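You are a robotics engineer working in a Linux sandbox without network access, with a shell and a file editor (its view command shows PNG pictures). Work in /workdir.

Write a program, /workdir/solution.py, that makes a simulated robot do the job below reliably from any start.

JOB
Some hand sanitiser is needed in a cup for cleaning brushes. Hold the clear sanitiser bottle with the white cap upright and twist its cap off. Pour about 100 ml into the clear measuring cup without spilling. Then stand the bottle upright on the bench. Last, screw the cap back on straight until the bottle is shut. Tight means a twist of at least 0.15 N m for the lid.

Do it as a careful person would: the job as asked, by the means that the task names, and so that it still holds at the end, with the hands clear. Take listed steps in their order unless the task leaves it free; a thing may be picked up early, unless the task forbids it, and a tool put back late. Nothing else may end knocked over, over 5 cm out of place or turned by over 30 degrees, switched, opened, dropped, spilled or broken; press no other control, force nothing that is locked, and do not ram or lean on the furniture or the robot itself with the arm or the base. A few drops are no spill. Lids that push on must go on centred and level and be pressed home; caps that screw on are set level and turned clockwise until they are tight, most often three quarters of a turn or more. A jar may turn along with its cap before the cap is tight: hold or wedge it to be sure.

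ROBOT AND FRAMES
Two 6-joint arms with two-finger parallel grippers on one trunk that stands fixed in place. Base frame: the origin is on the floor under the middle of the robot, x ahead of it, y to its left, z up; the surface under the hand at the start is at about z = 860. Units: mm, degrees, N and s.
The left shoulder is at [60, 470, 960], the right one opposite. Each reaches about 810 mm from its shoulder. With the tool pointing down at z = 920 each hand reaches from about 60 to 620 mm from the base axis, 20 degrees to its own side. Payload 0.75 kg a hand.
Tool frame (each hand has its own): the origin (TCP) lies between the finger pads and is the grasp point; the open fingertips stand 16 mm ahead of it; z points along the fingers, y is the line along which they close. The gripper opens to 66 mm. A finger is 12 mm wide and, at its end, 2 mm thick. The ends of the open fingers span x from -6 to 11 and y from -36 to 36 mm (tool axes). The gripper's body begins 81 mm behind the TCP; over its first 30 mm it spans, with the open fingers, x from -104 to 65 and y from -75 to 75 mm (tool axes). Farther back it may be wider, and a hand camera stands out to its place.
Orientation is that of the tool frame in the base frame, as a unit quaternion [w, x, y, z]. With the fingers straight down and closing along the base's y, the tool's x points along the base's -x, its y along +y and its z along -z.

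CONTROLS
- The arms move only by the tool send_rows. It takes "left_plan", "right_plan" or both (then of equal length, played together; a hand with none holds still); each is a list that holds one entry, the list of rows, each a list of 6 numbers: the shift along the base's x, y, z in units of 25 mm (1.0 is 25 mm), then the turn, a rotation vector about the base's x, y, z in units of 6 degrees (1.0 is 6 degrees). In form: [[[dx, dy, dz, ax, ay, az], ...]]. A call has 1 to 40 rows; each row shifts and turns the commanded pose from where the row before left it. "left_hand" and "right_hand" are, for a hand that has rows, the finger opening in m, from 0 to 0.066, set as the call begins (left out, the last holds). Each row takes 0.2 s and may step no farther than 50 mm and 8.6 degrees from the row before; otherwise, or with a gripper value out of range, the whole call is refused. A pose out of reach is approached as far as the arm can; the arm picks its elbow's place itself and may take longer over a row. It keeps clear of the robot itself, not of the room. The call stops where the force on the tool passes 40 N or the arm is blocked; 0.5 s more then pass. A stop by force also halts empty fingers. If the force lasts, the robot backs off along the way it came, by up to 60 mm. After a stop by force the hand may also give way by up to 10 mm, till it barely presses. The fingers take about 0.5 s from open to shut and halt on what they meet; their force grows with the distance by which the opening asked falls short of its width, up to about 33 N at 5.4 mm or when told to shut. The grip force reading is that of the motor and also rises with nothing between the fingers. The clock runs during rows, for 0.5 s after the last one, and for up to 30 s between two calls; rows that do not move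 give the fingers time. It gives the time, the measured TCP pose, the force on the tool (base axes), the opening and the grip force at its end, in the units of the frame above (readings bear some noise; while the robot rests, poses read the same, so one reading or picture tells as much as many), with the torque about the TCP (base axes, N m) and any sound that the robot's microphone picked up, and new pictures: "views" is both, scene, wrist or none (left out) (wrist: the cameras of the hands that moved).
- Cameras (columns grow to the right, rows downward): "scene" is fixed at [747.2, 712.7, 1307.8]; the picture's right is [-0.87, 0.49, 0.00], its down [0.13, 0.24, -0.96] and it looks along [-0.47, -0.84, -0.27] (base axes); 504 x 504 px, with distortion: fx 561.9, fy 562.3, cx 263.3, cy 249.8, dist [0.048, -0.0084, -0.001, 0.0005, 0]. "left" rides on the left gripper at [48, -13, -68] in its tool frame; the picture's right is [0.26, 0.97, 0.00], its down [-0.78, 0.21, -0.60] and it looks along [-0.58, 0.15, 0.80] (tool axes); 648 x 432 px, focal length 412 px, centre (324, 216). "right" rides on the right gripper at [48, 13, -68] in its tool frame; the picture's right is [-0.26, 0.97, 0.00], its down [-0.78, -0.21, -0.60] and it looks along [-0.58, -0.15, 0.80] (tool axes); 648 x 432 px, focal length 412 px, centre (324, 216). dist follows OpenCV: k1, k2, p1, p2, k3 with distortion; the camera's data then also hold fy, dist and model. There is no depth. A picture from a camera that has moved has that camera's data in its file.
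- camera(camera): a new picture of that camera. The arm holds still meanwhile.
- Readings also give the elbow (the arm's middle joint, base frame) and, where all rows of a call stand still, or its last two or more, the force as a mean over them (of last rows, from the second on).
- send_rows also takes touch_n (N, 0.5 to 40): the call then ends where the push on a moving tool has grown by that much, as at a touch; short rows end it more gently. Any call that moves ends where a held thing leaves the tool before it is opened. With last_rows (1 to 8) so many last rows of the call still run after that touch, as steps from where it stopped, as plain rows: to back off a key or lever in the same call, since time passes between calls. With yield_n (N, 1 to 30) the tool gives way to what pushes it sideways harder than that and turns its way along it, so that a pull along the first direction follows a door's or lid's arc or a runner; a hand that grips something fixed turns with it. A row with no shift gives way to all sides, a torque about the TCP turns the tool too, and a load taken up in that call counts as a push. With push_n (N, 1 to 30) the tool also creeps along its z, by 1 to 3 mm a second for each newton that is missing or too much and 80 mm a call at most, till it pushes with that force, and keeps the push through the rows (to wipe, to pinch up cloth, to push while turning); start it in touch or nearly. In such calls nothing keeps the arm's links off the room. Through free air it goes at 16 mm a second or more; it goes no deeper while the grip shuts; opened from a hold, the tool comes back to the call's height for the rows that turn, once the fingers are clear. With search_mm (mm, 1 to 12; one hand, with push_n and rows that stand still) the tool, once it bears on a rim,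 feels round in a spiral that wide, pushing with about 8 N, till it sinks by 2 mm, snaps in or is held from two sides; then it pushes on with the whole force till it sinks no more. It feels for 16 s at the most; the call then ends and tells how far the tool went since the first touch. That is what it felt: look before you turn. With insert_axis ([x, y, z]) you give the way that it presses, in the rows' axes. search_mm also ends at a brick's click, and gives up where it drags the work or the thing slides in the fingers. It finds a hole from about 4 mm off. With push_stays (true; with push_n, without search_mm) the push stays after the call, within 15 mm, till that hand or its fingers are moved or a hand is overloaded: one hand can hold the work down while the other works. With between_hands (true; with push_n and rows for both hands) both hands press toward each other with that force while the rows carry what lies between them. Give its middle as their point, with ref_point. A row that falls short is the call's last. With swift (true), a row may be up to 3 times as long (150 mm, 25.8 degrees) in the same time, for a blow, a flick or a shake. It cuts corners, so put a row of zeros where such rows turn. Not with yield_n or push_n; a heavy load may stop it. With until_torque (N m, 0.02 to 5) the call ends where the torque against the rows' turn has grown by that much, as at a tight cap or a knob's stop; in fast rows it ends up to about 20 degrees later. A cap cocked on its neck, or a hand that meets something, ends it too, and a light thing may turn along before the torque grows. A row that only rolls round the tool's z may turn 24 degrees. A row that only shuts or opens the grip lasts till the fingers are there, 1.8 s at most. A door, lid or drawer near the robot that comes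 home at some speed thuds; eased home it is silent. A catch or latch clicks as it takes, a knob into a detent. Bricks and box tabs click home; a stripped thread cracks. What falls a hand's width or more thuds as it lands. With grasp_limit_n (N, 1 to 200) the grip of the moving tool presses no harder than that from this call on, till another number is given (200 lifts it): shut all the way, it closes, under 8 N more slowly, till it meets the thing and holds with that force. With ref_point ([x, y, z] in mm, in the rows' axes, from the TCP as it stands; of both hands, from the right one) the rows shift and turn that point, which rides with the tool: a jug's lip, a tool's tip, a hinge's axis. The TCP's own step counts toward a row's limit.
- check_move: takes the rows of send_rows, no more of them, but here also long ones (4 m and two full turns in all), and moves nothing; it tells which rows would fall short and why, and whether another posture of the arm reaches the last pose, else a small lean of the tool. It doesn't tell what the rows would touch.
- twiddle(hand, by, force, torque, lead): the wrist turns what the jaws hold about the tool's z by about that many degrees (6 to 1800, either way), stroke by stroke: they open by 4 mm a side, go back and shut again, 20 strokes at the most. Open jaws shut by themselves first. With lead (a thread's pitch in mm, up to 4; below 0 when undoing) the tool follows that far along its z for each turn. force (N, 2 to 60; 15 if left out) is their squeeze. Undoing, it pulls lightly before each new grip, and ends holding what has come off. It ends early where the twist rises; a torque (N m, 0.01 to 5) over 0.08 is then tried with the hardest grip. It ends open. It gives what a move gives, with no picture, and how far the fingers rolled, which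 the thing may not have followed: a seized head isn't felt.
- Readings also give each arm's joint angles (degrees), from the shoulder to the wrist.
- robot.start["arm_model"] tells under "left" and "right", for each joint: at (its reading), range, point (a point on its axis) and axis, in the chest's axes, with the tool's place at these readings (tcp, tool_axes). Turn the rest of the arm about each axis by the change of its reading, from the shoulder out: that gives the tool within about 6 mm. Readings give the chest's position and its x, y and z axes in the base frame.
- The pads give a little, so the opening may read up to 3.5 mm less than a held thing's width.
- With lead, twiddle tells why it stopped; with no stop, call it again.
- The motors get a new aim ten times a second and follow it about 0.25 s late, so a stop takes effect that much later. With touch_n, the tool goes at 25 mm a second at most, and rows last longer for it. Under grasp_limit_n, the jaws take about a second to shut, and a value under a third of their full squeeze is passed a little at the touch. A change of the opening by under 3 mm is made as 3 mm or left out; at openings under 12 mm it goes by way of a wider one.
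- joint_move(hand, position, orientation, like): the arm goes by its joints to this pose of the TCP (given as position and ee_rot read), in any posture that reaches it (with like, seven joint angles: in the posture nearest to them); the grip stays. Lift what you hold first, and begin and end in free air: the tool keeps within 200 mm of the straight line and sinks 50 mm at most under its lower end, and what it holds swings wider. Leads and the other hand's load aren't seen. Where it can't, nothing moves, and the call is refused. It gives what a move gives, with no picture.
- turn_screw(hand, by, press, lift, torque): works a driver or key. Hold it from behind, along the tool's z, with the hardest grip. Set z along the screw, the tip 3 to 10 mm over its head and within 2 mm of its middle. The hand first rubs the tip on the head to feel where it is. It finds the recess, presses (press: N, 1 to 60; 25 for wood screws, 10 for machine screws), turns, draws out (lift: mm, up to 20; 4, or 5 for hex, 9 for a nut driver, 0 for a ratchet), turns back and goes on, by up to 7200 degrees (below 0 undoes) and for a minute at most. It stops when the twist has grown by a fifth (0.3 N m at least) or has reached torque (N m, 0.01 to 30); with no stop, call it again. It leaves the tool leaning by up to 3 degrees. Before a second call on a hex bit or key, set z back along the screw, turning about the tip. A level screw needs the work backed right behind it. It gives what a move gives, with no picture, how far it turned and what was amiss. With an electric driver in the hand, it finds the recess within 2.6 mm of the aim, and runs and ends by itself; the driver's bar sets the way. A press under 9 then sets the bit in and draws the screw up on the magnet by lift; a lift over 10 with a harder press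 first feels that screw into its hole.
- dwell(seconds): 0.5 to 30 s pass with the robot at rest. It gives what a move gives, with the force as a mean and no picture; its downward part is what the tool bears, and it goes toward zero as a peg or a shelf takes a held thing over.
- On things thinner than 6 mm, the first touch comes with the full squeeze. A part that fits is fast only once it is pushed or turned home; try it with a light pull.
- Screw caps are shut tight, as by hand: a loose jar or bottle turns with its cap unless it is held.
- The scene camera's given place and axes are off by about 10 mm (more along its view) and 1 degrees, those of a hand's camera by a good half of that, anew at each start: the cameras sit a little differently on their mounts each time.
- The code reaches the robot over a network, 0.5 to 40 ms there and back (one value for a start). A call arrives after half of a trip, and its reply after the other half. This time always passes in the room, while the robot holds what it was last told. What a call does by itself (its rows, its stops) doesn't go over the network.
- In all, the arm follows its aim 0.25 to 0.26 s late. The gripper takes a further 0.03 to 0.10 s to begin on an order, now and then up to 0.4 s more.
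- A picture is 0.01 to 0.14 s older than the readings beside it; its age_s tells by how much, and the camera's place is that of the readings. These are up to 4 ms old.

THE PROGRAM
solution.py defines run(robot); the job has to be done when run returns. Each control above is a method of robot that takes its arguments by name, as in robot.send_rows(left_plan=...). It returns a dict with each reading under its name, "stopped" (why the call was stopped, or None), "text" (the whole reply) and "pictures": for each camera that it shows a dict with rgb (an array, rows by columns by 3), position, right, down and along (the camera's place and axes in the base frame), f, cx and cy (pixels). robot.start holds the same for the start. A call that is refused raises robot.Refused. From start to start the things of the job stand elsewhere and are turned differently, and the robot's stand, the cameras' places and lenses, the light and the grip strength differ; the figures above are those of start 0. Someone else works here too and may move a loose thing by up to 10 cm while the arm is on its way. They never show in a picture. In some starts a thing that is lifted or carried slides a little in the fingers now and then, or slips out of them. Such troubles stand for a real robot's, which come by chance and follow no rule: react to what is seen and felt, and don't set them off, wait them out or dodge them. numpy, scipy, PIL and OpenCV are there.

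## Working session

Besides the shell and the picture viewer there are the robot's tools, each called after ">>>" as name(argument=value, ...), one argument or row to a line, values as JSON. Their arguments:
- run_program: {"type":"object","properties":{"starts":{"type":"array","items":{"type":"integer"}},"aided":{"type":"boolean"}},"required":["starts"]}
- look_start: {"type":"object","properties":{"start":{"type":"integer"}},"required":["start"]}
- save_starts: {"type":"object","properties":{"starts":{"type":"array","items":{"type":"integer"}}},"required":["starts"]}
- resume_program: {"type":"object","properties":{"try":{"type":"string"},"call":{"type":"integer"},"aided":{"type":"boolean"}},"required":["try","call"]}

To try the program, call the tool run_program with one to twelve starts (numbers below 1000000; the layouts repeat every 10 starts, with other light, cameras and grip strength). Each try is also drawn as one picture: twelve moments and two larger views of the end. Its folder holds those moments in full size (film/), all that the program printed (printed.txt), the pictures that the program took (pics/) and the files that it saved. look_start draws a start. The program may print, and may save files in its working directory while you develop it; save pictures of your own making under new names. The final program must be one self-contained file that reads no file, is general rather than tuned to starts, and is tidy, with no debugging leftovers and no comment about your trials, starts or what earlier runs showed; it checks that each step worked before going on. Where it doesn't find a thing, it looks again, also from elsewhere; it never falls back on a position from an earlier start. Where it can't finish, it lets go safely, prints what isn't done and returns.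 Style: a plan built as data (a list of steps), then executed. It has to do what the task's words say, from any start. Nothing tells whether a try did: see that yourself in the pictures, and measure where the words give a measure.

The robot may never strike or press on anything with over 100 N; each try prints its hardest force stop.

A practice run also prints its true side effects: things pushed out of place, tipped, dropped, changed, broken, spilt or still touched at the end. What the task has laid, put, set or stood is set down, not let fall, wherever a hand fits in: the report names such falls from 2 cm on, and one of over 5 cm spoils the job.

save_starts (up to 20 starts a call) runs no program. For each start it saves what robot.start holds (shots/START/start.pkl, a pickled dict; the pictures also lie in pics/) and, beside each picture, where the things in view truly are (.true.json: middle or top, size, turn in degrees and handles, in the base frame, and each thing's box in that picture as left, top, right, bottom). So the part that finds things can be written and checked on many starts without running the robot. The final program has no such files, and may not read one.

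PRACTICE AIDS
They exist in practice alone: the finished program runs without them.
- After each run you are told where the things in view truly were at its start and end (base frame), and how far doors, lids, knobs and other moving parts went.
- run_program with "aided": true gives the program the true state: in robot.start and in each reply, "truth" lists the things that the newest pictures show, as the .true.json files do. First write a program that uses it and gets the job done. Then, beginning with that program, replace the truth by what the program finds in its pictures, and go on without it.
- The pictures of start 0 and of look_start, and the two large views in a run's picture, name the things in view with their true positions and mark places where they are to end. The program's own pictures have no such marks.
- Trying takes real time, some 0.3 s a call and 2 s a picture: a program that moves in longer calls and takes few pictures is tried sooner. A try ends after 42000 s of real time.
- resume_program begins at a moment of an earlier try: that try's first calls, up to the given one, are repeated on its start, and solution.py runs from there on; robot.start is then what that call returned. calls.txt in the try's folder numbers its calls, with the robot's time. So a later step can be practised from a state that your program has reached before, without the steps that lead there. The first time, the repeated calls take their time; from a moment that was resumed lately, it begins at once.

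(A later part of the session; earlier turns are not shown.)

```bash
cd /workdir && cat src/g_steps.py
```

```text
# ---------------------------------------------------------------- the steps

# Poses (x, y, z, heading, pitch, roll) of the right hand; the left hand mirrors them.
SURVEY = np.array([(350, -430, 1190, 90, 90, -5), (360, -340, 1170, -15, 70, -80), (210, -320, 1210, -5, 85, -80),
                   (310, -350, 1180, 75, 35, 90), (280, -200, 1210, 50, 85, 70), (240, -160, 1180, 65, 70, 70)], float)
ELSEWHERE = np.array([25, -20, 0, -8, -4, 12], float)  # added to them for each further survey
PARKED = (280, -330, 1190, 35, 90, 0)
MOVED = 15.0  # a thing found farther than this from its place has been moved
STRETCH = 70.0  # how far the bottle is carried between two looks at the grip
BODY_GAP = 42.0  # fingers that close farther than this are not on the bottle's body
FIRST_TILT, LAST_TILT = 66.0, 104.0
TIGHT = 0.22  # N m
LEAST_TURN = 200.0  # a cap that resists sooner is cocked

# Where the neck is taken to be, from where its ring is seen (in the helper's tool); one for each try.
SEAT_AIMS = ((1.3, 0, 0), (1.3, 0, 0), (2.3, 0, 0), (0.3, 0, 0), (1.3, -1, 0), (1.3, 1, 0))


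def mirrored(hand, stop):
    x, y, z, heading, pitch, roll = stop
    return Pose([x, y * SIDE[hand], z], tool_axes(heading * SIDE[hand], pitch, roll * SIDE[hand]))


class Job:
    """What is known and what has been chosen so far."""

    def __init__(self, robot):
        self.rig = Rig(robot)
        self.surveys = 0
        self.bottle = self.cup = None  # their feet
        self.cap = None  # its top, while it lies on the bench
        self.capped = True
        self.shut = None  # height of the shut cap's top, as the helper sees it
        self.spots, self.others = [], []
        self.holder = self.helper = None  # the hands for the bottle and for the cap
        self.spot = self.heading = None  # where and how the bottle is held for the helper
        self.in_hand = None  # the bottle's foot in the holder's tool
        self.pour_heading = self.pour_side = None
        self.watching = False  # whether the helper looks at the cup
        self.empty = None  # the helper's view of the empty cup
        self.poured = 0.0
        self.seat_aims = itertools.cycle(SEAT_AIMS)

    def clutter(self):
        """All that stands on the bench but the bottle and the cup."""
        others = [o for o in self.others if min(math.dist(o[:2], p[:2]) for p in (self.bottle, self.cup)) > 45]
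        return others if self.cap is None else [cap_at(self.cap), *others]

    def things(self):
        """All that the bottle has to keep clear of."""
        return [cup_at(self.cup), *self.clutter()]

    def everything(self):
        return self.things() if self.holds_bottle() else [bottle_at(self.bottle), *self.things()]

    def other_arm(self, hand):
        other = OTHER[hand]
        return arm_balls(other, self.rig.joints(other), laden=other == self.holder and self.holds_bottle())

    def holds_bottle(self):
        return self.in_hand is not None and 15 < self.rig.gap(self.holder) < 60

    def grips_bottle(self):
        """Whether the bottle is held and has neither slid nor swivelled far."""
        return self.holds_bottle() and self.in_hand.p[0] < GRIP_HEIGHT + 9 and abs(self.in_hand.R[2, 2]) < 0.2

    def holds_cap(self):
        return self.helper is not None and 21 < self.rig.gap(self.helper) < 31

    def pouring(self, tilt):
        return pouring(self.cup, self.pour_heading, self.pour_side, tilt, self.in_hand)

    def tilt(self):
        return angle_between(self.held_bottle().R[:, 2], UP)

    def held_bottle(self):
        return self.rig.pose(self.holder) * self.in_hand

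    def see_grip(self):
        """Look how the bottle sits in the fingers now."""
        rig, hand = self.rig, self.holder
        if not self.holds_bottle():
            raise Trouble("the bottle has slipped out")
        if rig.gap(hand) < BODY_GAP:
            self.in_hand = Pose([RING_HEIGHT - 7, 0, 0], about_y(-90))  # it hangs by its ring
        else:
            self.in_hand = bottle_in_hand(rig.look(hand), rig.pose(hand), self.in_hand) or self.in_hand

    def check_grip(self):
        self.see_grip()
        if not self.grips_bottle():
            raise Trouble("the bottle has slid in the fingers")

    def stands_on(self, spot):
        """Whether the last look at the grip showed the bottle upright on a spot."""
        foot = self.held_bottle().p
        return (self.rig.gap(self.holder) > BODY_GAP and self.tilt() < 4
                and math.dist(foot[:2], spot[:2]) < 12 and foot[2] < BENCH + 6)

    def bottle_stands(self):
        self.see_grip()
        return self.stands_on(self.spot)

    def see_cap(self):
        """Look how the cap sits in the fingers; returns the picture and the cap's top in the tool's frame."""
        view = self.rig.look(self.helper)
        held = cap_in_hand(view, self.rig.pose(self.helper)) if self.holds_cap() else None
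        if held is None:
            raise Trouble("the cap is not seen in the fingers")
        return view, held

    def travel(self, hand, pose):
        """Take an empty hand to a pose, over everything on the bench."""
        start = self.rig.pose(hand)
        up, over = choose_flight(hand, start, pose, self.everything(), self.other_arm(hand))
        if up.p[2] > start.p[2] + 5:
            self.rig.go(hand, up)
        self.rig.swing(hand, over)
        self.rig.go(hand, pose, rest=2)

    def seek(self, hand, look, near, height):
        """Look for a thing, with its middle at that height, from one side after another."""
        target = np.r_[near[:2], BENCH + height]
        options = best(lookouts(hand, self.rig.calibration.camera(hand), target, SEEKING, self.everything(),
                                self.other_arm(hand)), 27)
        views = []
        while options and len(views) < 4:
            pose = options[0][1]
            options = [option for option in options if np.linalg.norm(option[1].p - pose.p) > 90]
            self.travel(hand, pose)
            views.append(self.rig.look(hand))
            found = locate(views, look, near, 70 + 60 * len(views))
            if found is not None:
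                return found
        raise Trouble("it is not to be seen near (%.0f, %.0f)" % (near[0], near[1]))


def on_bench(foot):
    return np.r_[foot[:2], BENCH]


def survey(job):
    rig = job.rig
    first = [rig.view_of(hand, rig.robot.start) for hand in SIDE if not job.surveys and "pictures" in rig.now]
    stops, views = (SURVEY + job.surveys * ELSEWHERE)[::-1 if job.surveys % 2 else 1], first
    job.surveys += 1
    for stop in stops:
        ways = {hand: by_joints(hand, rig.pose(hand), mirrored(hand, stop), 6) for hand in SIDE}
        rig.follow({hand: [forward(hand, q) for q in way[1:]] for hand, way in ways.items()}, 45, 8, rest=4)
        views += [rig.look(hand) for hand in SIDE]
    rig.calibration.add(views)
    if rig.calibration.solve() < 400:
        raise Trouble("the pictures share too little to calibrate the arms")
    DEBUG('cal', rig.calibration.errors, rig.calibration.lift)  #D
    found = [locate(views, look, np.array([480, 0, BENCH]), (260, 480)) for look in (SHUT_BOTTLE, CUP)]
    for name, foot in zip(("bottle", "cup"), found):
        if foot is None:
            raise Trouble("the %s is not to be seen" % name)
    job.bottle, job.cup = (on_bench(foot) for foot in found)
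    job.spots, job.others = map_bench(views, found)


def share_work(job):
    job.holder, _, job.spot, job.heading = choose_hands(job.bottle, job.cup, job.clutter(), job.spots)
    job.helper = OTHER[job.holder]
    DEBUG('hands', job.holder, job.spot, job.heading)  #D
    job.travel(job.helper, mirrored(job.helper, PARKED))


def release_bottle(job):
    if job.in_hand:
        job.bottle, job.in_hand = on_bench(job.held_bottle().p), None
    job.rig.fingers(job.holder, 66)


def back_off(job):
    """Open the holder's fingers and take them back and up from the bottle."""
    release_bottle(job)
    tool = job.rig.pose(job.holder)
    if tool.p[2] < BENCH + SHUT_HEIGHT:
        above, behind, _ = approach(holding(job.bottle, heading_of(tool.R[:, 2])))
        job.rig.go(job.holder, raised(behind, tool.p[2]), above, shift=15)


def close_on_bottle(job, heading):
    rig, hand = job.rig, job.holder
    grip = holding(job.bottle, heading)
    rig.go(hand, grip, shift=10, rest=1)
    rig.settle(hand, grip, beside=2, height=4, tries=3)
    if not BODY_GAP < rig.fingers(hand, 0) < 60:
        raise Trouble("the fingers have missed the bottle")
    job.in_hand = rig.pose(hand).inverse() * Pose(job.bottle, about_z(heading))
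    job.see_grip()


def take_bottle(job):
    rig, hand = job.rig, job.holder
    back_off(job)
    before, job.watching = job.bottle, False
    job.bottle = on_bench(job.seek(hand, SHUT_BOTTLE if job.capped else OPEN_BOTTLE, job.bottle, 110))
    if job.capped and np.linalg.norm(job.bottle - before) > MOVED:
        job.travel(hand, mirrored(hand, PARKED))
        share_work(job)
        hand = job.holder
    grips = best((cost + 0.05 * abs(heading - radial(hand, job.bottle) - job.heading + radial(hand, job.spot)), heading)
                 for cost, heading in grip_options(hand, job.bottle, job.things()))
    if not grips:
        raise Trouble("there is no clear way to the bottle")
    heading = grips[0][1]
    job.travel(hand, approach(holding(job.bottle, heading))[0])
    for distance in (STAND_OFF, 55):
        rig.go(hand, holding(job.bottle - toward(heading) * distance, heading), shift=20, rest=2)
        seen = locate([rig.look(hand)], CAP_FROM_BELOW if job.capped else RING_FROM_BELOW, job.bottle, 110)
        if seen is None or np.linalg.norm(seen - job.bottle) > MOVED:
            raise Trouble("the bottle is not where it was")
        job.bottle = on_bench(seen)
    close_on_bottle(job, heading)


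def carry_bottle(job, end):
    """Lift the bottle a little and carry it upright till it is over a pose, checking the grip all the way."""
    rig, hand = job.rig, job.holder
    cost, (up, over, _) = carry(hand, rig.pose(hand), end, job.things())
    if not np.isfinite(cost):
        raise Trouble("there is no clear way to carry the bottle")
    lifted = raised(rig.pose(hand), BENCH + GRIP_HEIGHT + LOW_CARRY)
    for pose in [lifted] + densify([lifted, up, over], STRETCH, 25):
        rig.go(hand, pose, shift=16, rest=1)
        job.check_grip()


def rest_bottle(job, keep=0.0):
    """Lower the held bottle till the bench bears it."""
    floor = job.rig.pose(job.holder).p[2] - job.held_bottle().p[2] + BENCH
    if abs(job.rig.lower(job.holder, floor, keep)) > 9:
        raise Trouble("the bottle does not come down on the bench")


def set_bottle_down(job, spot):
    """Lower the bottle, truly upright, on a spot about under it and open the fingers."""
    rig, hand = job.rig, job.holder
    if not job.stands_on(spot):
        bottle = job.held_bottle()
        above = Pose(spot + UP * 12, align(bottle.R[:, 2], UP) @ bottle.R) * job.in_hand.inverse()
        rig.go(hand, raised(above, rig.pose(hand).p[2] - 20), above, shift=12, rest=1)
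        rig.settle(hand, above, beside=4, height=12, tilt=1, tries=3)
        rest_bottle(job)
        job.see_grip()
        if job.tilt() > 6 or job.held_bottle().p[2] > BENCH + 9:
            raise Trouble("the bottle does not stand flat")
    release_bottle(job)


def set_bottle_down_here(job):
    right_bottle(job)
    job.see_grip()
    spot = on_bench(job.held_bottle().p)
    if not job.stands_on(spot):
        spot = choose_rest(job.holder, spot, heading_of(job.rig.pose(job.holder).R[:, 2]), job.things())
    set_bottle_down(job, spot)


def close_again(job, heading):
    """Grip the bottle that stands between the open fingers."""
    seen = locate([job.rig.look(job.holder)], RING_FROM_BELOW, job.bottle, 16)
    job.bottle = job.bottle if seen is None else on_bench(seen)
    close_on_bottle(job, heading)


def grip_bottle(job):
    """Take the bottle; one that has slid in the fingers is first put down."""
    if job.holds_bottle():
        set_bottle_down_here(job)
        close_again(job, heading_of(job.rig.pose(job.holder).R[:, 2]))
    else:
        take_bottle(job)


def stand_bottle(job):
    """Have the bottle stand on its spot, with the holder pressing it lightly on the bench."""
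    right_bottle(job)
    if not job.bottle_stands():
        carry_bottle(job, holding(job.spot, job.heading))
        set_bottle_down(job, job.spot)
        close_again(job, job.heading)
    rest_bottle(job, keep=6)


def close_on_cap(job, pose):
    """From a little above a pose on the cap, centre the helper on it and grip it. Returns where its top was."""
    rig, hand = job.rig, job.helper
    view = rig.look(hand)
    top = locate([view], CAP_TOP, pose.p - UP * CAP_GRIP, 110)
    if top is None or math.dist(top[:2], pose.p[:2]) > MOVED:
        if job.cap is None and job.shut and locate([view], RING_FROM_ABOVE, job.bottle, 25) is not None:
            job.capped = False  # the neck is bare, so the cap is sought on the helper's side of the bottle
            job.cap = job.bottle - toward(radial(hand, job.bottle)) * 130 + UP * CAP_HEIGHT
        raise Trouble("the cap is not where it was")
    pose = Pose(top, pose.R) * Pose([-1, 0, -CAP_GRIP])
    rig.go(hand, pose.shifted(UP * 20), pose, shift=7, rest=1)
    rig.settle(hand, pose, beside=1.2, height=1.8, tries=4)
    rig.fingers(hand, 0)
    if not job.holds_cap():
        raise Trouble("the fingers have missed the cap")
    return top


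def grip_cap_on_neck(job, roll):
    job.rig.fingers(job.helper, 66)
    pose = over_cap(job.helper, job.bottle + UP * SHUT_HEIGHT, roll)
    job.travel(job.helper, pose.shifted(UP * 38))
    top = close_on_cap(job, pose)
    job.shut = job.shut or top[2]


def twist_cap_off(job):
    rig, hand = job.rig, job.helper
    grip_cap_on_neck(job, WOUND_UP)
    rig.screw(hand, -WOUND_UP, 8.2)
    if not job.holds_cap():
        raise Trouble("the fingers have slipped off the cap")
    apart = rig.pose(hand).p[2] - rig.pose(job.holder).p[2]
    rig.go(hand, rig.pose(hand).shifted(UP * 22), shift=6, rest=1)
    DEBUG('lifted', rig.pose(hand).p[2] - rig.pose(job.holder).p[2] - apart)  #D
    if rig.pose(hand).p[2] - rig.pose(job.holder).p[2] < apart + 7:
        raise Trouble("the cap is still on its thread")
    job.capped = False
    rig.go(hand, raised(rig.pose(hand), job.shut + CAP_GRIP + CAP_LIFT), shift=10)


def level_cap(job, held, top):
    """The helper's pose that holds the cap level with its top there."""
    cap = job.rig.pose(job.helper) * held
    return Pose(top, align(cap.R[:, 2], UP) @ cap.R) * held.inverse()


def lay_cap_down(job):
    rig, hand = job.rig, job.helper
    pose = choose_cap_place(hand, job.bottle, job.cup, job.spots, job.everything(), job.other_arm(hand))
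    rig.go(hand, raised(pose, rig.pose(hand).p[2]), pose.shifted(UP * 25), rest=1)
    _, held = job.see_cap()
    above = level_cap(job, held, pose.p + UP * 10)
    rig.settle(hand, above, beside=5, height=20, tilt=2.5, tries=2)
    if abs(rig.lower(hand, above.p[2] - 10 - CAP_GRIP)) > 9:
        raise Trouble("the cap does not come down on the bench")
    job.cap = (rig.pose(hand) * held).p
    rig.fingers(hand, 66)
    rig.go(hand, rig.pose(hand).shifted(UP * 60), shift=15, rest=2)
    seen = locate([rig.look(hand)], CAP_TOP, job.cap, 110)
    job.cap = job.cap if seen is None else seen


def watch_cup(job):
    rig, hand = job.rig, job.helper
    right_bottle(job)
    job.empty = None
    for _ in range(3):
        job.pour_heading, job.pour_side, pose = choose_pour(
            job.holder, rig.calibration.camera(hand), rig.pose(job.holder), job.cup, job.clutter())
        DEBUG('pour', job.pour_heading, job.pour_side, pose.p, pose.R[:, 2] * 100)  #D
        job.travel(hand, pose)
        before, seen = job.cup, locate([rig.look(hand)], CUP, job.cup, 130)
        job.cup = on_bench(job.seek(hand, CUP, job.cup, 50) if seen is None else seen)
        job.watching = seen is not None and np.linalg.norm(job.cup - before) < MOVED
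        if job.watching:
            return
    raise Trouble("the cup cannot be kept in view")


def see_cup(job):
    """The helper's view of the cup, which has to stand where it stood, and its foot in that view."""
    view = job.rig.look(job.helper)
    seen = locate([view], CUP, job.cup, 8)
    job.watching = seen is not None and np.linalg.norm(seen - job.cup) < MOVED
    if not job.watching:
        raise Trouble("the cup is not where it was")
    return view, seen


def tip(job, tilt, pace=5.0, **options):
    """Tip the bottle, with its lip over the cup, from where it is to another tilt."""
    tilts = np.linspace(job.tilt(), tilt, math.ceil(abs(tilt - job.tilt()) / pace + 1e-6) + 1)[1:]
    job.rig.go(job.holder, *[job.pouring(t) for t in tilts], rotation=pace + 1, **options)


def right_bottle(job):
    if job.holds_bottle() and abs(job.rig.pose(job.holder).R[2, 1]) > 0.3:
        tip(job, 0, rest=1)


def dose(job, cup, tilt):
    """Tip further, slowly, till the cup is about to hold its dose; then stop the flow and read the still cup."""
    rig, rate, blind = job.rig, 0.0, 0
    time, seen = rig.now["t"], job.poured > 0
    while job.poured + 0.8 * rate < DOSE - 3 and tilt < LAST_TILT and blind < 3:
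        wanted = 9.0 if job.poured < 0.7 * DOSE else 5.0
        tilt += np.clip(0.5 + 0.1 * (wanted - rate), -0.5, 0.8 if seen else 1.3)
        rig.go(job.holder, job.pouring(tilt), rest=1)
        reading = read_cup(rig.look(job.helper), job.empty, cup, job.poured - 10)
        blind = blind + 1 if reading is None and seen else 0
        if reading is not None:
            rate = max(0.0, 0.4 * rate + 0.6 * (reading - job.poured) / (rig.now["t"] - time))
            job.poured, time, seen = reading, rig.now["t"], True
        DEBUG('dose %.1f %.1f' % (tilt, job.tilt()), reading and round(reading), '%.1f' % rate, job.held_bottle().to_world([0, 0, 178]) - cup)  #D
    tip(job, tilt - 12, pace=4, rest=8)
    reading = read_cup(rig.look(job.helper), job.empty, cup, job.poured - 20)
    DEBUG('still', reading)  #D
    if reading is None:
        raise Trouble("the level in the cup cannot be read")
    job.poured = reading
    return tilt


def pour(job):
    right_bottle(job)
    carry_bottle(job, job.pouring(0))
    see_cup(job)
    for tilt in (28, 55):
        tip(job, tilt, rest=1)
        job.check_grip()
    tip(job, FIRST_TILT, pace=3)
    job.rig.settle(job.holder, job.pouring(FIRST_TILT), beside=3, height=4, tilt=1, tries=2)
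    view, cup = see_cup(job)
    job.empty, tilt = view if job.poured == 0 else job.empty, FIRST_TILT
    for _ in range(6):
        tilt = dose(job, cup, tilt) - 2
        if job.poured > DOSE - 8 or tilt > LAST_TILT - 3:
            break
        tip(job, tilt, pace=2.5)
    right_bottle(job)
    if job.poured < DOSE - 15:
        raise Trouble("the cup holds only %.0f ml" % job.poured)


def pick_cap_up(job):
    rig, hand = job.rig, job.helper
    rig.fingers(hand, 66)
    job.cap = job.seek(hand, CAP_TOP, np.r_[job.cap[:2], BENCH + CAP_HEIGHT], CAP_HEIGHT)
    ways = best(cap_ways(hand, job.cap, [t for t in job.everything() if t != cap_at(job.cap)], job.other_arm(hand)))
    if not ways:
        raise Trouble("there is no clear way to the cap")
    job.travel(hand, ways[0][1].shifted(UP * 38))
    close_on_cap(job, ways[0][1])
    job.cap = None
    rig.go(hand, raised(rig.pose(hand), job.shut + CAP_GRIP + CAP_LIFT), shift=20)


def take_cap(job):
    """Get the cap into the helper's fingers, off the bottle unless it is known to lie on the bench."""
    if job.cap is not None:
        pick_cap_up(job)
    elif job.capped or not job.holds_cap():
        twist_cap_off(job)


def seat_cap(job):
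    """Set the held cap level on the neck, lined up with it in one picture that shows both."""
    rig, hand = job.rig, job.helper
    foot = job.bottle + UP * (job.shut - BENCH - SHUT_HEIGHT)
    over = over_cap(hand, foot + UP * (SHUT_HEIGHT + CAP_LIFT), -WOUND_UP)
    rig.go(hand, raised(rig.pose(hand), over.p[2]), shift=15)
    rig.go(hand, *[forward(hand, q) for q in by_joints(hand, rig.pose(hand), over, 6)[1:]], rotation=8, rest=1)
    rig.settle(hand, over, beside=3, height=5, tries=2)
    view, held = job.see_cap()
    foot = locate([view], RING_FROM_ABOVE, foot, 25, rise=1)
    if foot is None:
        raise Trouble("the neck is not to be seen")
    mouth = foot + over.R @ next(job.seat_aims) + UP * BOTTLE_HEIGHT
    ready = level_cap(job, held, mouth + UP * (CAP_HEIGHT + 5))
    rig.go(hand, ready, shift=8, rest=1)
    rig.settle(hand, ready, beside=0.7, height=3, tries=8)
    floor = ready.p[2] - (ready * held).p[2] + job.shut + SEATED
    proud = rig.lower(hand, floor, keep=5)
    DEBUG('seat', (rig.pose(hand) * held).p - foot - UP * SHUT_HEIGHT)  #D
    if abs(proud) > 4:
        raise Trouble("the cap does not sink onto the neck")
    job.capped = True


def tighten_cap(job):
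    """Turn the seated cap till it has resisted twice at the same place. Returns how far it has turned."""
    rig, hand = job.rig, job.helper
    resisted = turned = 0
    for _ in range(8):
        if rig.joints(hand)[5] > WOUND_UP - 25 or not job.holds_cap():
            grip_cap_on_neck(job, 0)
        before = rig.joints(hand)[5]
        stopped = rig.screw(hand, min(WOUND_UP, before + 60) if resisted else WOUND_UP, 4 if resisted else 8.2,
                            until_torque=TIGHT)["stopped"] or ""
        stroke = rig.joints(hand)[5] - before
        resisted, turned = ("torque" in stopped) * (1 + resisted * (stroke < 25)), turned + stroke
        DEBUG('screw', before, rig.joints(hand)[5], rig.pose(hand).p, rig.now[hand + '_wrist_torque'], rig.now[job.holder + '_wrist_torque'])  #D
        if resisted == 2:
            return turned
    raise Trouble("the cap does not get tight")


def screw_cap_on(job):
    rig, hand = job.rig, job.helper
    seat_cap(job)
    if tighten_cap(job) < LEAST_TURN:
        raise Trouble("the cap sits cocked")
    rig.fingers(hand, 66)
    rig.go(hand, raised(rig.pose(hand), job.shut + CAP_GRIP + 38), shift=10, rest=2)
    top = locate([rig.look(hand)], CAP_TOP, np.r_[job.bottle[:2], job.shut], 25, rise=10)
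    if top is None or top[2] > job.shut + 6:
        raise Trouble("the cap is not seen to be down on the neck")


def clear_helper(job):
    if job.holds_cap() and not job.capped:
        job.rig.go(job.helper, raised(job.rig.pose(job.helper), job.shut + CAP_GRIP + CAP_LIFT), shift=15)
        lay_cap_down(job)
    job.rig.fingers(job.helper, 66)
    job.travel(job.helper, mirrored(job.helper, PARKED))


def clear_holder(job):
    if job.holds_bottle():
        set_bottle_down_here(job)
    back_off(job)
```

```bash
cd /workdir && cat src/h_run.py src/z_dev.py build.py dev_solution.py; sed -n 85,125p runs/012_start20/out.txt | cut -c1-260
```

```text
# ---------------------------------------------------------------- the plan

# A step is tried so many times. Before each try, whatever it needs and does not have is remedied.
Step = collections.namedtuple("Step", "name action needs tries")
Need = collections.namedtuple("Need", "met remedy")

BOTTLE_HELD = Need(Job.grips_bottle, grip_bottle)
BOTTLE_STANDING = Need(Job.bottle_stands, stand_bottle)
CAP_HELD = Need(lambda job: job.holds_cap() and not job.capped, take_cap)
CUP_IN_VIEW = Need(lambda job: job.watching, watch_cup)

PLAN = [
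    Step("find the bottle and the cup", survey, (), 3),
    Step("share the work between the hands", share_work, (), 2),
    Step("take the bottle", take_bottle, (), 4),
    Step("stand the bottle where both hands reach it", stand_bottle, (BOTTLE_HELD,), 6),
    Step("twist the cap off", take_cap, (BOTTLE_HELD, BOTTLE_STANDING), 5),
    Step("lay the cap down", lay_cap_down, (CAP_HELD,), 5),
    Step("pour %.0f ml" % DOSE, pour, (BOTTLE_HELD, CUP_IN_VIEW), 6),
    Step("stand the bottle on the bench", stand_bottle, (BOTTLE_HELD,), 6),
    Step("screw the cap on", screw_cap_on, (BOTTLE_HELD, BOTTLE_STANDING, CAP_HELD), 8),
]
LETTING_GO = [
    Step("take the cap's hand away", clear_helper, (), 2),
    Step("take the bottle's hand away", clear_holder, (), 3),
]


def attempt(job, step):
    """Whether the step has worked within its tries."""
    for _ in range(step.tries):
        DEBUG('STEP', step.name)  #D
        try:
            for need in step.needs:
                if not need.met(job):
                    need.remedy(job)
            step.action(job)
            return True
        except Trouble as trouble:
            print("Trying to %s: %s." % (step.name, trouble))
    return False


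def run(robot):
    job = Job(robot)
    undone = list(PLAN)
    while undone and attempt(job, undone[0]):
        undone.pop(0)
    if job.holder:
        undone += [step for step in LETTING_GO if not attempt(job, step)]
    print("The cup reads %.0f ml of the %.0f wanted." % (job.poured, DOSE))
    print("Not done: %s." % "; ".join(step.name for step in undone) if undone else "All steps are done.")
TAP = []
def DEBUG(*a):
    if TAP: print(TAP[0].n, 't%.0f' % TAP[0].t, *a)
"""src/*.py -> main.py (with #D debug lines) and final.py (without)."""
import glob
files=sorted(glob.glob('/workdir/src/*.py'))
open('/workdir/main.py','w').write('\n\n'.join(open(f).read() for f in files))
src='\n\n'.join(open(f).read() for f in files if 'z_dev' not in f)
open('/workdir/final.py','w').write(''.join(l for l in src.splitlines(True) if not l.rstrip().endswith('#D')))
import sys,os
sys.path.insert(0,'/workdir')
import harness,main
import numpy as np
START=int(os.getcwd().split('start')[-1])
def after(index,fault):
    step=main.PLAN[index]; left=[fault]
    def action(job):
        step.action(job)
        if left: print('FAULT after',step.name); left.pop()(job)
    main.PLAN[index]=step._replace(action=action)
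def trouble(job): raise main.Trouble('forced')
def shift(name,by): return lambda job: setattr(job,name,getattr(job,name)+np.array(by,float))
def faults():
    if START==20: after(0,trouble); after(1,shift('bottle',[-40,-75,0]))
    if START==21: after(5,main.back_off)
    if START==23:
        check=main.Job.check_grip; left=[1]
        def once(job):
            check(job)
            if left and job.tilt()>45: left.pop(); print('FAULT slid'); main.set_bottle_down_here(job); main.close_again(job,main.heading_of(job.rig.pose(job.holder).R[:,2])); raise main.Trouble('forced')
        main.Job.check_grip=once
    if START==24: after(5,shift('cup',[-50,70,0])); after(7,shift('cap',[70,-60,0]))
def go(tap):
    if os.path.exists('/workdir/FAULTS'): faults()
    main.TAP.append(tap); main.run(tap)
def run(robot): harness.run(robot,go)
   [131 send_rows t=173.1] stops so far: 1, the hardest at 40 N
132 t173 held 0.78 [100.6   2.8   0.1   0.3]
   [133 send_rows t=174.8] stops so far: 1, the hardest at 40 N
133 t175 settle left [ 0.4 -0.5  1.1 -0.  -0.4  0.3]
134 t175 locate ['CUP'] 0.50 [370.9 218.  859.8] [-3.3 -1.8 -0.2]
   [135 send_rows t=175.8] stops so far: 1, the hardest at 40 N
136 t176 level 0.10@4.8
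136 t176 dose 67.3 67.3 None 0.0 [ 10.7  16.4 155.5]
   [137 send_rows t=176.8] stops so far: 1, the hardest at 40 N
138 t177 level 0.10@3.8
138 t177 dose 68.6 68.6 None 0.0 [  9.1  17.3 151.2]
   [139 send_rows t=177.9] stops so far: 1, the hardest at 40 N
140 t178 level 0.15@4.2
140 t178 dose 69.9 70.0 None 0.0 [  9.9  16.2 151.2]
   [141 send_rows t=178.9] stops so far: 1, the hardest at 40 N
142 t179 level 0.12@4.2
142 t179 dose 71.2 71.1 None 0.0 [  9.3  17.5 149.8]
   [143 send_rows t=179.9] stops so far: 1, the hardest at 40 N
144 t180 level 0.18@4.5
144 t180 dose 72.5 72.6 None 0.0 [  8.8  15.6 148.6]
   [145 send_rows t=181.0] stops so far: 1, the hardest at 40 N
146 t181 level 0.19@4.2
146 t181 dose 73.8 73.4 None 0.0 [  9.9  15.4 148.1]
   [147 send_rows t=182.0] stops so far: 1, the hardest at 40 N
148 t182 level 0.20@4.5
148 t182 dose 75.1 75.4 None 0.0 [  9.1  16.8 145.5]
   [149 send_rows t=183.0] stops so far: 1, the hardest at 40 N
150 t183 level 0.20@4.2
150 t183 dose 76.4 76.3 None 0.0 [  9.1  15.1 146.3]
   [151 send_rows t=184.1] stops so far: 1, the hardest at 40 N
152 t184 level 0.23@4.2
152 t184 dose 77.7 77.7 None 0.0 [  9.6  15.2 146.3]
   [153 send_rows t=185.1] stops so far: 1, the hardest at 40 N
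154 t185 level 0.23@4.5
154 t185 dose 79.0 79.1 None 0.0 [  9.2  14.1 144.1]
   [155 send_rows t=186.2] stops so far: 1, the hardest at 40 N
156 t186 level 0.21@4.5
156 t186 dose 80.3 80.2 None 0.0 [  6.9  15.5 140.7]
   [157 send_rows t=187.2] stops so far: 1, the hardest at 40 N
158 t187 level 0.23@4.2
158 t187 dose 81.6 81.6 None 0.0 [  9.1  13.8 142.2]
```

```bash
cd /workdir && grep -v "stops so far" runs/012_start20/out.txt | sed -n 1,75p | cut -c1-260; cat fake.py
```

```text
0 t0 STEP find the bottle and the cup
18 t23 cal [ 0.2  0.   0.1  0.6  1.5 -3.1 -1.2  1.6 -2.4  0.4  0.1  0.1  0.2 -0.3  0.3  0.8 -0.7  2.7  3.4  0.9 -7.8  0.1 -0.1 -0. ] [ 0.   0.  -0.1]
18 t23 locate ['SHUT_BOTTLE'] 0.73 [446.1 -14.3 859.9] [-33.9 -14.3  -0.1]
18 t23 locate ['CUP'] 0.60 [373.2 219.  861.5] [-106.8  219.     1.5]
FAULT after find the bottle and the cup
Trying to find the bottle and the cup: forced.
18 t23 STEP find the bottle and the cup
36 t48 cal [ 0.2  0.   0.1  0.6  1.6 -2.9 -1.1  1.6 -3.2  0.4  0.2 -0.   0.2 -0.3  0.2  0.8 -0.7  2.6  3.2  0.5 -8.   0.1 -0.1 -0. ] [ 0.   0.  -0.2]
36 t48 locate ['SHUT_BOTTLE'] 0.75 [445.4 -13.7 859.6] [-34.6 -13.7  -0.4]
36 t48 locate ['CUP'] 0.53 [373.  219.9 862.2] [-107.   219.9    2.2]
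36 t48 STEP share the work between the hands
36 t48 hands right [240. 220. 860.] 75.37912601136834
FAULT after share the work between the hands
38 t58 STEP take the bottle
42 t62 locate ['SHUT_BOTTLE'] 0.87 [448.6 -10.2 856.9] [43.2 78.5 -3.1]
44 t65 hands left [ 360. -140.  860.] -63.81188930251915
50 t76 locate ['CAP_FROM_BELOW'] 0.71 [444.  -13.8 860.1] [-4.6 -3.6  0.1]
52 t77 locate ['CAP_FROM_BELOW'] 0.78 [444.2 -13.9 860.4] [ 0.2 -0.1  0.4]
53 t79 settle left [ 0.7  1.5 -0.1 -0.2 -0.1  0.2]
55 t81 held 0.73 [100.1   1.4  -0.3  -0.3]
55 t81 STEP stand the bottle where both hands reach it
56 t81 held 0.77 [100.1   1.4  -0.3  -0.3]
58 t82 held 0.77 [100.3   1.   -0.5  -0.1]
60 t83 held 0.77 [100.4   0.6  -0.6   0. ]
62 t85 held 0.77 [100.1   1.1  -0.3  -0.3]
64 t87 held 0.77 [100.2   1.   -0.4  -0.1]
66 t88 held 0.73 [100.1   1.1  -0.5  -0.4]
67 t90 settle left [-0.3  0.1 -0.3 -0.  -0.1 -0.1]
68 t92 lower left 17.3 9.3 -> 3.0 lag 8.0 [-6.2, 15.5, 7.6]
69 t93 lower left 8.0 0.1 -> 2.9 lag 16.0 [-6.4, 11.5, 10.3]
71 t93 held 0.69 [100.8   2.5  -0.3   0.1]
73 t95 locate ['RING_FROM_BELOW'] 0.71 [ 361.7 -141.6  860.8] [1.2 0.4 0.8]
74 t96 settle left [ 0.1 -1.2  4.  -0.5 -0.2 -0.2]
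75 t97 settle left [-0.1 -0.2 -0.  -0.2  0.2 -0.2]
77 t98 held 0.72 [100.3   1.1   0.7  -0. ]
78 t100 lower left 8.9 1.0 -> 2.9 lag 7.9 [-6.0, 10.7, 4.6]
79 t100 STEP twist the cap off
80 t100 held 0.77 [100.3   1.    0.8  -0.1]
84 t106 locate ['CAP_TOP'] 0.87 [ 363.4 -140.9 1041.7] [2.  1.6 0.7]
85 t108 settle right [-0.   0.8 -0.2 -0.2 -0.2  0.2]
88 t119 lifted 21.41723047433868
89 t120 STEP lay the cap down
91 t124 held 0.69 [ 0.5 -0.4  2.4 -1.7]
91 t124 settle right [ -2.4  -0.7 -14.5   0.6  -1.6  -0. ]
92 t127 lower right 26.0 26.3 -> 1.1 lag -0.3 [4.1, 0.6, 9.3]
93 t128 lower right 6.1 -0.1 -> 1.3 lag 5.9 [1.4, -1.4, 19.8]
97 t132 locate ['CAP_TOP'] 0.87 [ 363.3 -317.9  876.3] [-0.   0.6 -1. ]
97 t132 STEP pour 100 ml
97 t132 pour -22.61932867820854 -1 [ 63.9  63.  992.9] [ 52.3  37.4 -76.6]
101 t140 locate ['CUP'] 0.33 [261.9 297.4 859.5] [-111.2   77.5   -0.5]
101 t140 locate ['CUP'] 0.28 [500.4 329.1 858.7] [127.3 109.1  -1.3]
101 t140 locate ['CUP'] 0.27 [494.1 263.  858.9] [121.1  43.1  -1.1]
101 t140 locate ['CUP'] 0.22 [507.2 305.3 857.5] [134.1  85.3  -2.5]
Trying to pour 100 ml: the right arm was stopped: stopped (right hand): the force on the tool passed its limit at 40 N (the readings are from after the stop) (hand on the other arm); the commanded pose is now the measured one.
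103 t144 STEP pour 100 ml
103 t144 pour -22.61932867820854 -1 [ 63.9  63.  992.9] [ 52.3  37.4 -76.6]
107 t150 locate ['CUP'] 0.46 [374.2 219.8 862.3] [ 1.2 -0.1  2.3]
109 t151 held 0.71 [99.8  3.5  0.4 -0.1]
111 t153 held 0.73 [100.2   3.3   0.4   0.1]
113 t154 held 0.76 [100.    3.2   0.6   0.3]
115 t156 held 0.77 [100.4   3.    0.6   0.1]
117 t158 held 0.77 [100.5   3.1   0.3   0.4]
119 t160 held 0.76 [100.2   3.3   0.4   0.2]
121 t162 held 0.77 [101.1   2.9   0.4   0.4]
123 t164 held 0.79 [101.    2.5   0.3   0.3]
125 t166 held 0.80 [101.    2.4   0.4   0.7]
127 t168 held 0.83 [101.1   2.5   0.    0.5]
128 t168 locate ['CUP'] 0.50 [373.  219.5 861.4] [-1.2 -0.3  1.4]
130 t171 held 0.74 [101.2   2.8  -0.1   0.4]
132 t173 held 0.78 [100.6   2.8   0.1   0.3]
133 t175 settle left [ 0.4 -0.5  1.1 -0.  -0.4  0.3]
134 t175 locate ['CUP'] 0.50 [370.9 218.  859.8] [-3.3 -1.8 -0.2]
136 t176 level 0.10@4.8
136 t176 dose 67.3 67.3 None 0.0 [ 10.7  16.4 155.5]
138 t177 level 0.10@3.8
"""Kinematic stand-in for the robot, with perception replaced by truth: tests planner + step logic."""
import sys,time,pickle,traceback
import harness,main
from main import *
START=harness.unpack(harness.read('008_start10')[0][2])
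class Ref(Exception): pass
class Fake:
    Refused=Ref
    def __init__(s,lay,events=()):
        s.b0,s.cup,s.spots,s.others,*_=pickle.load(open(f'runs/008_start1{lay}/map.pkl','rb'))
        s.bottle=Pose(s.b0); s.cap=Pose(s.b0+UP*181); s.screw=0.0; s.on=True; s.vol=0.0; s.t=0.0; s.n=0; s.pics=0; s.events=list(events); s.flow=0; s.slip=0
        s.q={}; s.gap={'left':66.,'right':66.}; s.held={}; s.worst={}
        for h in SIDE:
            q,k=START[h+'_joint angles'],SIDE[h]; s.q[h]=np.array([k*q[0],q[1],q[3],k*q[4],q[5],k*q[6]],float)
        s.aim={h:forward(h,s.q[h]+SAG) for h in SIDE}
        s.mount={h:forward(h,s.q[h]).inverse()*View(h,START['pictures'][h],None).read for h in SIDE}
        s.start=s.reply(); s.start['pictures']={h:s.pic(h) for h in SIDE}
    def tool(s,h): return forward(h,s.q[h])
    def pic(s,h):
        c=s.tool(h)*s.mount[h]; return dict(rgb=np.zeros((432,648,3),np.uint8),f=412.,cx=324,cy=216,position=c.p,right=c.R[:,0],down=c.R[:,1],along=c.R[:,2])
    def reply(s,stopped=None):
        r=dict(t=s.t,stopped=stopped,text='',pictures={})
        for h in SIDE:
            T=s.tool(h); x,y,z,w=Rotation.from_matrix(T.R).as_quat(); q,k=s.q[h],SIDE[h]
            r.update({h+'_position':T.p,h+'_ee_rot':[w,x,y,z],h+'_finger_gap':s.gap[h],h+'_joint angles':[k*q[0],q[1],0,q[2],k*q[3],q[4],k*q[5]],h+'_wrist_force':0,h+'_wrist_torque':0})
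        return r
    def tick(s,dt):
        s.t+=dt
        for h,(what,rel) in s.held.items():
            if what=='bottle':
                s.bottle=s.tool(h)*rel
                if s.slip>0 and s.bottle.p[2]>BENCH:
                    d=min(s.slip,(s.bottle.p[2]-BENCH)/max(0.3,s.bottle.R[2,2])); s.slip-=d; rel=rel*Pose(-UP*d); s.held[h]=(what,rel); s.bottle=s.tool(h)*rel
                    if rel.p[0]>145: s.gap[h]=22; s.slip=0; s.held[h]=(what,Pose([154,0,0],rel.R))
                if s.on and not any(w=='cap' for w,_ in s.held.values()): s.cap=s.bottle*Pose(UP*(181+4.5*min(1,s.screw/270)))
            else:
                new=s.tool(h)*rel
                if s.on:
                    s.screw+=turn_of(new.R@s.cap.R.T)[2]
                    if s.screw>=270 and new.p[2]>s.bottle.p[2]+192: s.on=False
                elif np.linalg.norm(new.p-s.bottle.to_world(UP*185.5))<3: s.on=True; s.screw=270
                s.cap=new
        tilt=angle_between(s.bottle.R[:,2],UP)
        if not s.on:
            head=max(0,(tilt-82)*14-s.vol); s.flow+=(head/2.4-s.flow)*min(1,dt/0.5); s.vol+=s.flow*dt
        for e in list(s.events):
            if e(s): s.events.remove(e)
        B={h:arm_balls(h,s.q[h],s.held.get(h,[0])[0]=='bottle') for h in SIDE}
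        for k,v in (('things',min(room_to_things(B[h],[cup_at(s.cup),*s.others]) for h in SIDE)),('arms',room_between(B['left'],B['right'])),('bench',min((B[h][:,2]-B[h][:,3]).min()-BENCH for h in SIDE)),
            ('bottle',min([room_to_things(B[h][8:],[bottle_at(s.bottle.p)]) for h in SIDE if s.bottle.p[2]<870],default=999))):
            if v<s.worst.get(k,(999,))[0]: s.worst[k]=(round(v),s.n)
    def camera(s,camera): s.n+=1; s.pics+=1; s.tick(0.15); return {'pictures':{camera:s.pic(camera)},'text':''}
    def joint_move(s,hand,position,orientation,like):
        s.n+=1; k=SIDE[hand]; q=np.array([k*like[0],like[1],like[3],k*like[4],like[5],k*like[6]]); a=s.q[hand]
        for x in np.linspace(a,q-SAG-np.sign(q-a)*DEAD_BAND/2,15): s.q[hand]=x; s.tick(0.2)
        s.aim[hand]=forward(hand,q); return s.reply()
    def grip(s,h,to):
        T=s.tool(h)
        if to>0:
            s.gap[h]=to; what=s.held.pop(h,[0])[0]
            if what=='bottle':
                s.slip=0
                if s.bottle.p[2]>BENCH+7 or s.bottle.R[2,2]<0.99: print('  !! bottle let go',s.n,s.bottle.p,s.bottle.R[:,2])
                s.bottle=Pose(on_bench(s.bottle.p),align(s.bottle.R[:,2],UP)@s.bottle.R)
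            return
        b=T.to_local(s.bottle.to_world(UP*100)); c=T.to_local(s.cap.p)
        if np.abs(b[1:]).max()<8: s.gap[h]=51; s.held[h]=('bottle',T.inverse()*s.bottle)
        elif np.linalg.norm(c)<12: s.gap[h]=26; s.held[h]=('cap',T.inverse()*s.cap)
        else: s.gap[h]=0
    def send_rows(s,push_n=None,insert_axis=None,until_torque=None,search_mm=None,**kw):
        s.n+=1; plans={h:kw[h+'_plan'][0] for h in SIDE if h+'_plan' in kw}; n=len(list(plans.values())[0]); assert 1<=n<=40 and all(len(p)==n for p in plans.values())
        for h in SIDE:
            if h+'_hand' in kw: s.grip(h,kw[h+'_hand']*1000)
        q0={h:s.q[h].copy() for h in SIDE}
        for k in range(n):
            for h,rows in plans.items():
                st=np.array(rows[k])*[25,25,25,6,6,6]; a=np.linalg.norm(st[3:])
                if np.linalg.norm(st[:3])>50 or a>(24 if a and abs(st[3:]@s.aim[h].R[:,2])/a>0.999 else 8.6): raise Ref('row too long %s'%st)
                what=s.held.get(h,[0])[0]
                if insert_axis:
                    d=insert_axis[2]*3
                    if what=='bottle': d=max(d,BENCH-s.bottle.p[2])
                    if what=='cap':
                        floor=s.bottle.p[2]+181+4.5*min(1,s.screw/270) if math.dist(s.cap.p[:2],s.bottle.p[:2])<20 else BENCH+16
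                        d=max(d,floor-s.cap.p[2]) if not(s.on and s.screw<270) else floor-s.cap.p[2]
                    st[2]+=d
                elif push_n and what=='cap': st[2]=s.bottle.p[2]+181+4.5*min(1,s.screw/270)-s.cap.p[2]
                if until_torque and s.on and s.screw<=0: s.aim[h]=s.tool(h); s.tick(0.7); return s.reply('the torque grew by the amount asked')
                if push_n: s.aim[h]=forward(h,s.q[h]+SAG)
                s.aim[h]=s.aim[h].stepped(st); q=joints_for(h,s.aim[h],s.q[h])
                if joint_room(q)<0 or np.abs(q-SAG-s.q[h]).max()>40 or abs(q[4])<8: print('  !! joints',s.n,h,q,s.q[h])
                s.q[h]=np.clip(s.q[h],q-SAG-DEAD_BAND/2,q-SAG+DEAD_BAND/2)
                if what:
                    T=s.tool(h); z=(T*s.held[h][1]).p[2]
                    floor=BENCH if what=='bottle' else s.bottle.p[2]+181+4.5*np.clip(s.screw/270,0,1)+(0 if s.on or math.dist(s.cap.p[:2],s.bottle.p[:2])<2.5 else 8) if math.dist(s.cap.p[:2],s.bottle.p[:2])<20 else BENCH+16
                    if z<floor or what=='cap' and s.on and s.screw<270: s.q[h]=joints_for(h,T.shifted(UP*(floor-z)),s.q[h])
            s.tick(0.2)
        if push_n: s.aim[h]=forward(h,s.q[h]+SAG+np.sign(s.q[h]-q0[h])*(np.abs(s.q[h]-q0[h])>0.2)*DEAD_BAND/2)
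        s.tick(0.5); return s.reply()
def patch(F):
    def inview(v,p): x,y=v.project(p); return 0<x<648 and 0<y<432 and v.pose.to_local(p)[2]>0
    def locate(views,look,near,half,rise=3.0):
        if look is CUP: p,m=F.cup,F.cup+UP*50
        elif look is CAP_TOP: p=m=F.cap.p
        else:
            p,m=F.bottle.p,F.bottle.to_world(UP*170)
            if F.on and look is RING_FROM_ABOVE or not F.on and (look is SHUT_BOTTLE or look is CAP_FROM_BELOW): return None
        return p.copy() if (np.abs(p-near)<=np.r_[np.broadcast_to(half,2),rise+6]).all() and any(inview(v,m) for v in views) else None
    main.locate=locate
    main.bottle_in_hand=lambda v,tool,before: tool.inverse()*F.bottle if v.hand in F.held else None
    main.cap_in_hand=lambda v,tool: (tool.inverse()*Pose(F.cap.p,tool.R@about_y(180)) if v.hand in F.held else None)
    main.read_cup=lambda *a: F.vol if F.vol>12 else None
    main.map_bench=lambda v,k:(F.spots,F.others)
    Calibration.add=lambda s,v:None; Calibration.solve=lambda s:1000
def go(lay,events=(),verbose=False):
    F=Fake(lay,events); patch(F); main.TAP[:]=[F] if verbose else []; t=time.process_time()
    try: main.run(F)
    except Exception: traceback.print_exc()
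    print(lay,'t %.0f calls %d pics %d cpu %.0f'%(F.t,F.n,F.pics,time.process_time()-t),'vol %.0f on %s screw %.0f'%(F.vol,F.on,F.screw),F.bottle.p,{k:v[0] for k,v in F.worst.items()})
def holds(s,w): return any(x==w for x,_ in s.held.values())
def tilt(s): return angle_between(s.bottle.R[:,2],UP)
def slip(when,mm):
    def e(s):
        if holds(s,'bottle') and when(s): s.slip=mm; return True
    return e
def drop_cap(when,onneck=False):
    def e(s):
        if holds(s,'cap') and when(s):
            h=[h for h in s.held if s.held[h][0]=='cap'][0]; s.held.pop(h); s.gap[h]=0
            if onneck: s.cap=Pose(s.bottle.p+UP*185.5); s.on=True; s.screw=270
            else: s.cap=Pose(min(s.spots,key=lambda p:np.linalg.norm(p-s.bottle.p-[-20,90*SIDE[h]*-1,0]))+UP*16)
            return True
    return e
def move(what,when):
    def e(s):
        if when(s):
            p={'cup':s.cup,'bottle':s.bottle.p,'cap':s.cap.p}[what]; others=[x for x in (s.cup,s.bottle.p,s.cap.p) if x is not p]
            c=[q for q in s.spots if 60<math.dist(q[:2],p[:2])<100 and min(math.dist(q[:2],o[:2]) for o in others if math.dist(o[:2],p[:2])>5)>110 and q[0]>300]
            if not c: print('   no place'); return True
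            q=c[np.random.RandomState(s.n+int(p[0])).randint(len(c))]
            if what=='cup': s.cup=q.copy()
            if what=='bottle': s.bottle=Pose(q); s.cap=Pose(q+UP*181)
            if what=='cap': s.cap=Pose(q+UP*16)
            return True
    return e
EV={'a':lambda:slip(lambda s:s.bottle.p[2]>865,22),'b':lambda:slip(lambda s:not s.on and s.bottle.p[2]>865,500),'c':lambda:slip(lambda s:tilt(s)>15,500),'d':lambda:slip(lambda s:tilt(s)>40,20),
 'e':lambda:slip(lambda s:s.vol>80 and tilt(s)<10,500),'f':lambda:drop_cap(lambda s:not s.on and s.cap.p[2]>1080),'g':lambda:drop_cap(lambda s:s.vol>80 and s.cap.p[2]>1050),'h':lambda:drop_cap(lambda s:s.vol>80 and math.dist(s.cap.p[:2],s.bottle.p[:2])<5 and s.cap.p[2]<1065,True),
 'i':lambda:move('bottle',lambda s:s.n>20),'j':lambda:move('bottle',lambda s:s.n>25),'k':lambda:move('cup',lambda s:s.n>25),'l':lambda:move('cup',lambda s:not s.on and s.bottle.p[2]>870),'m':lambda:move('cap',lambda s:s.vol>80),'n':lambda:slip(lambda s:tilt(s)>35,500)}
if __name__=='__main__':
    for a in sys.argv[1:] or '0123456789':
        print(a,end=': '); go(int(a[0]),[EV[c]() for c in a if c in EV],verbose='v' in a)
```

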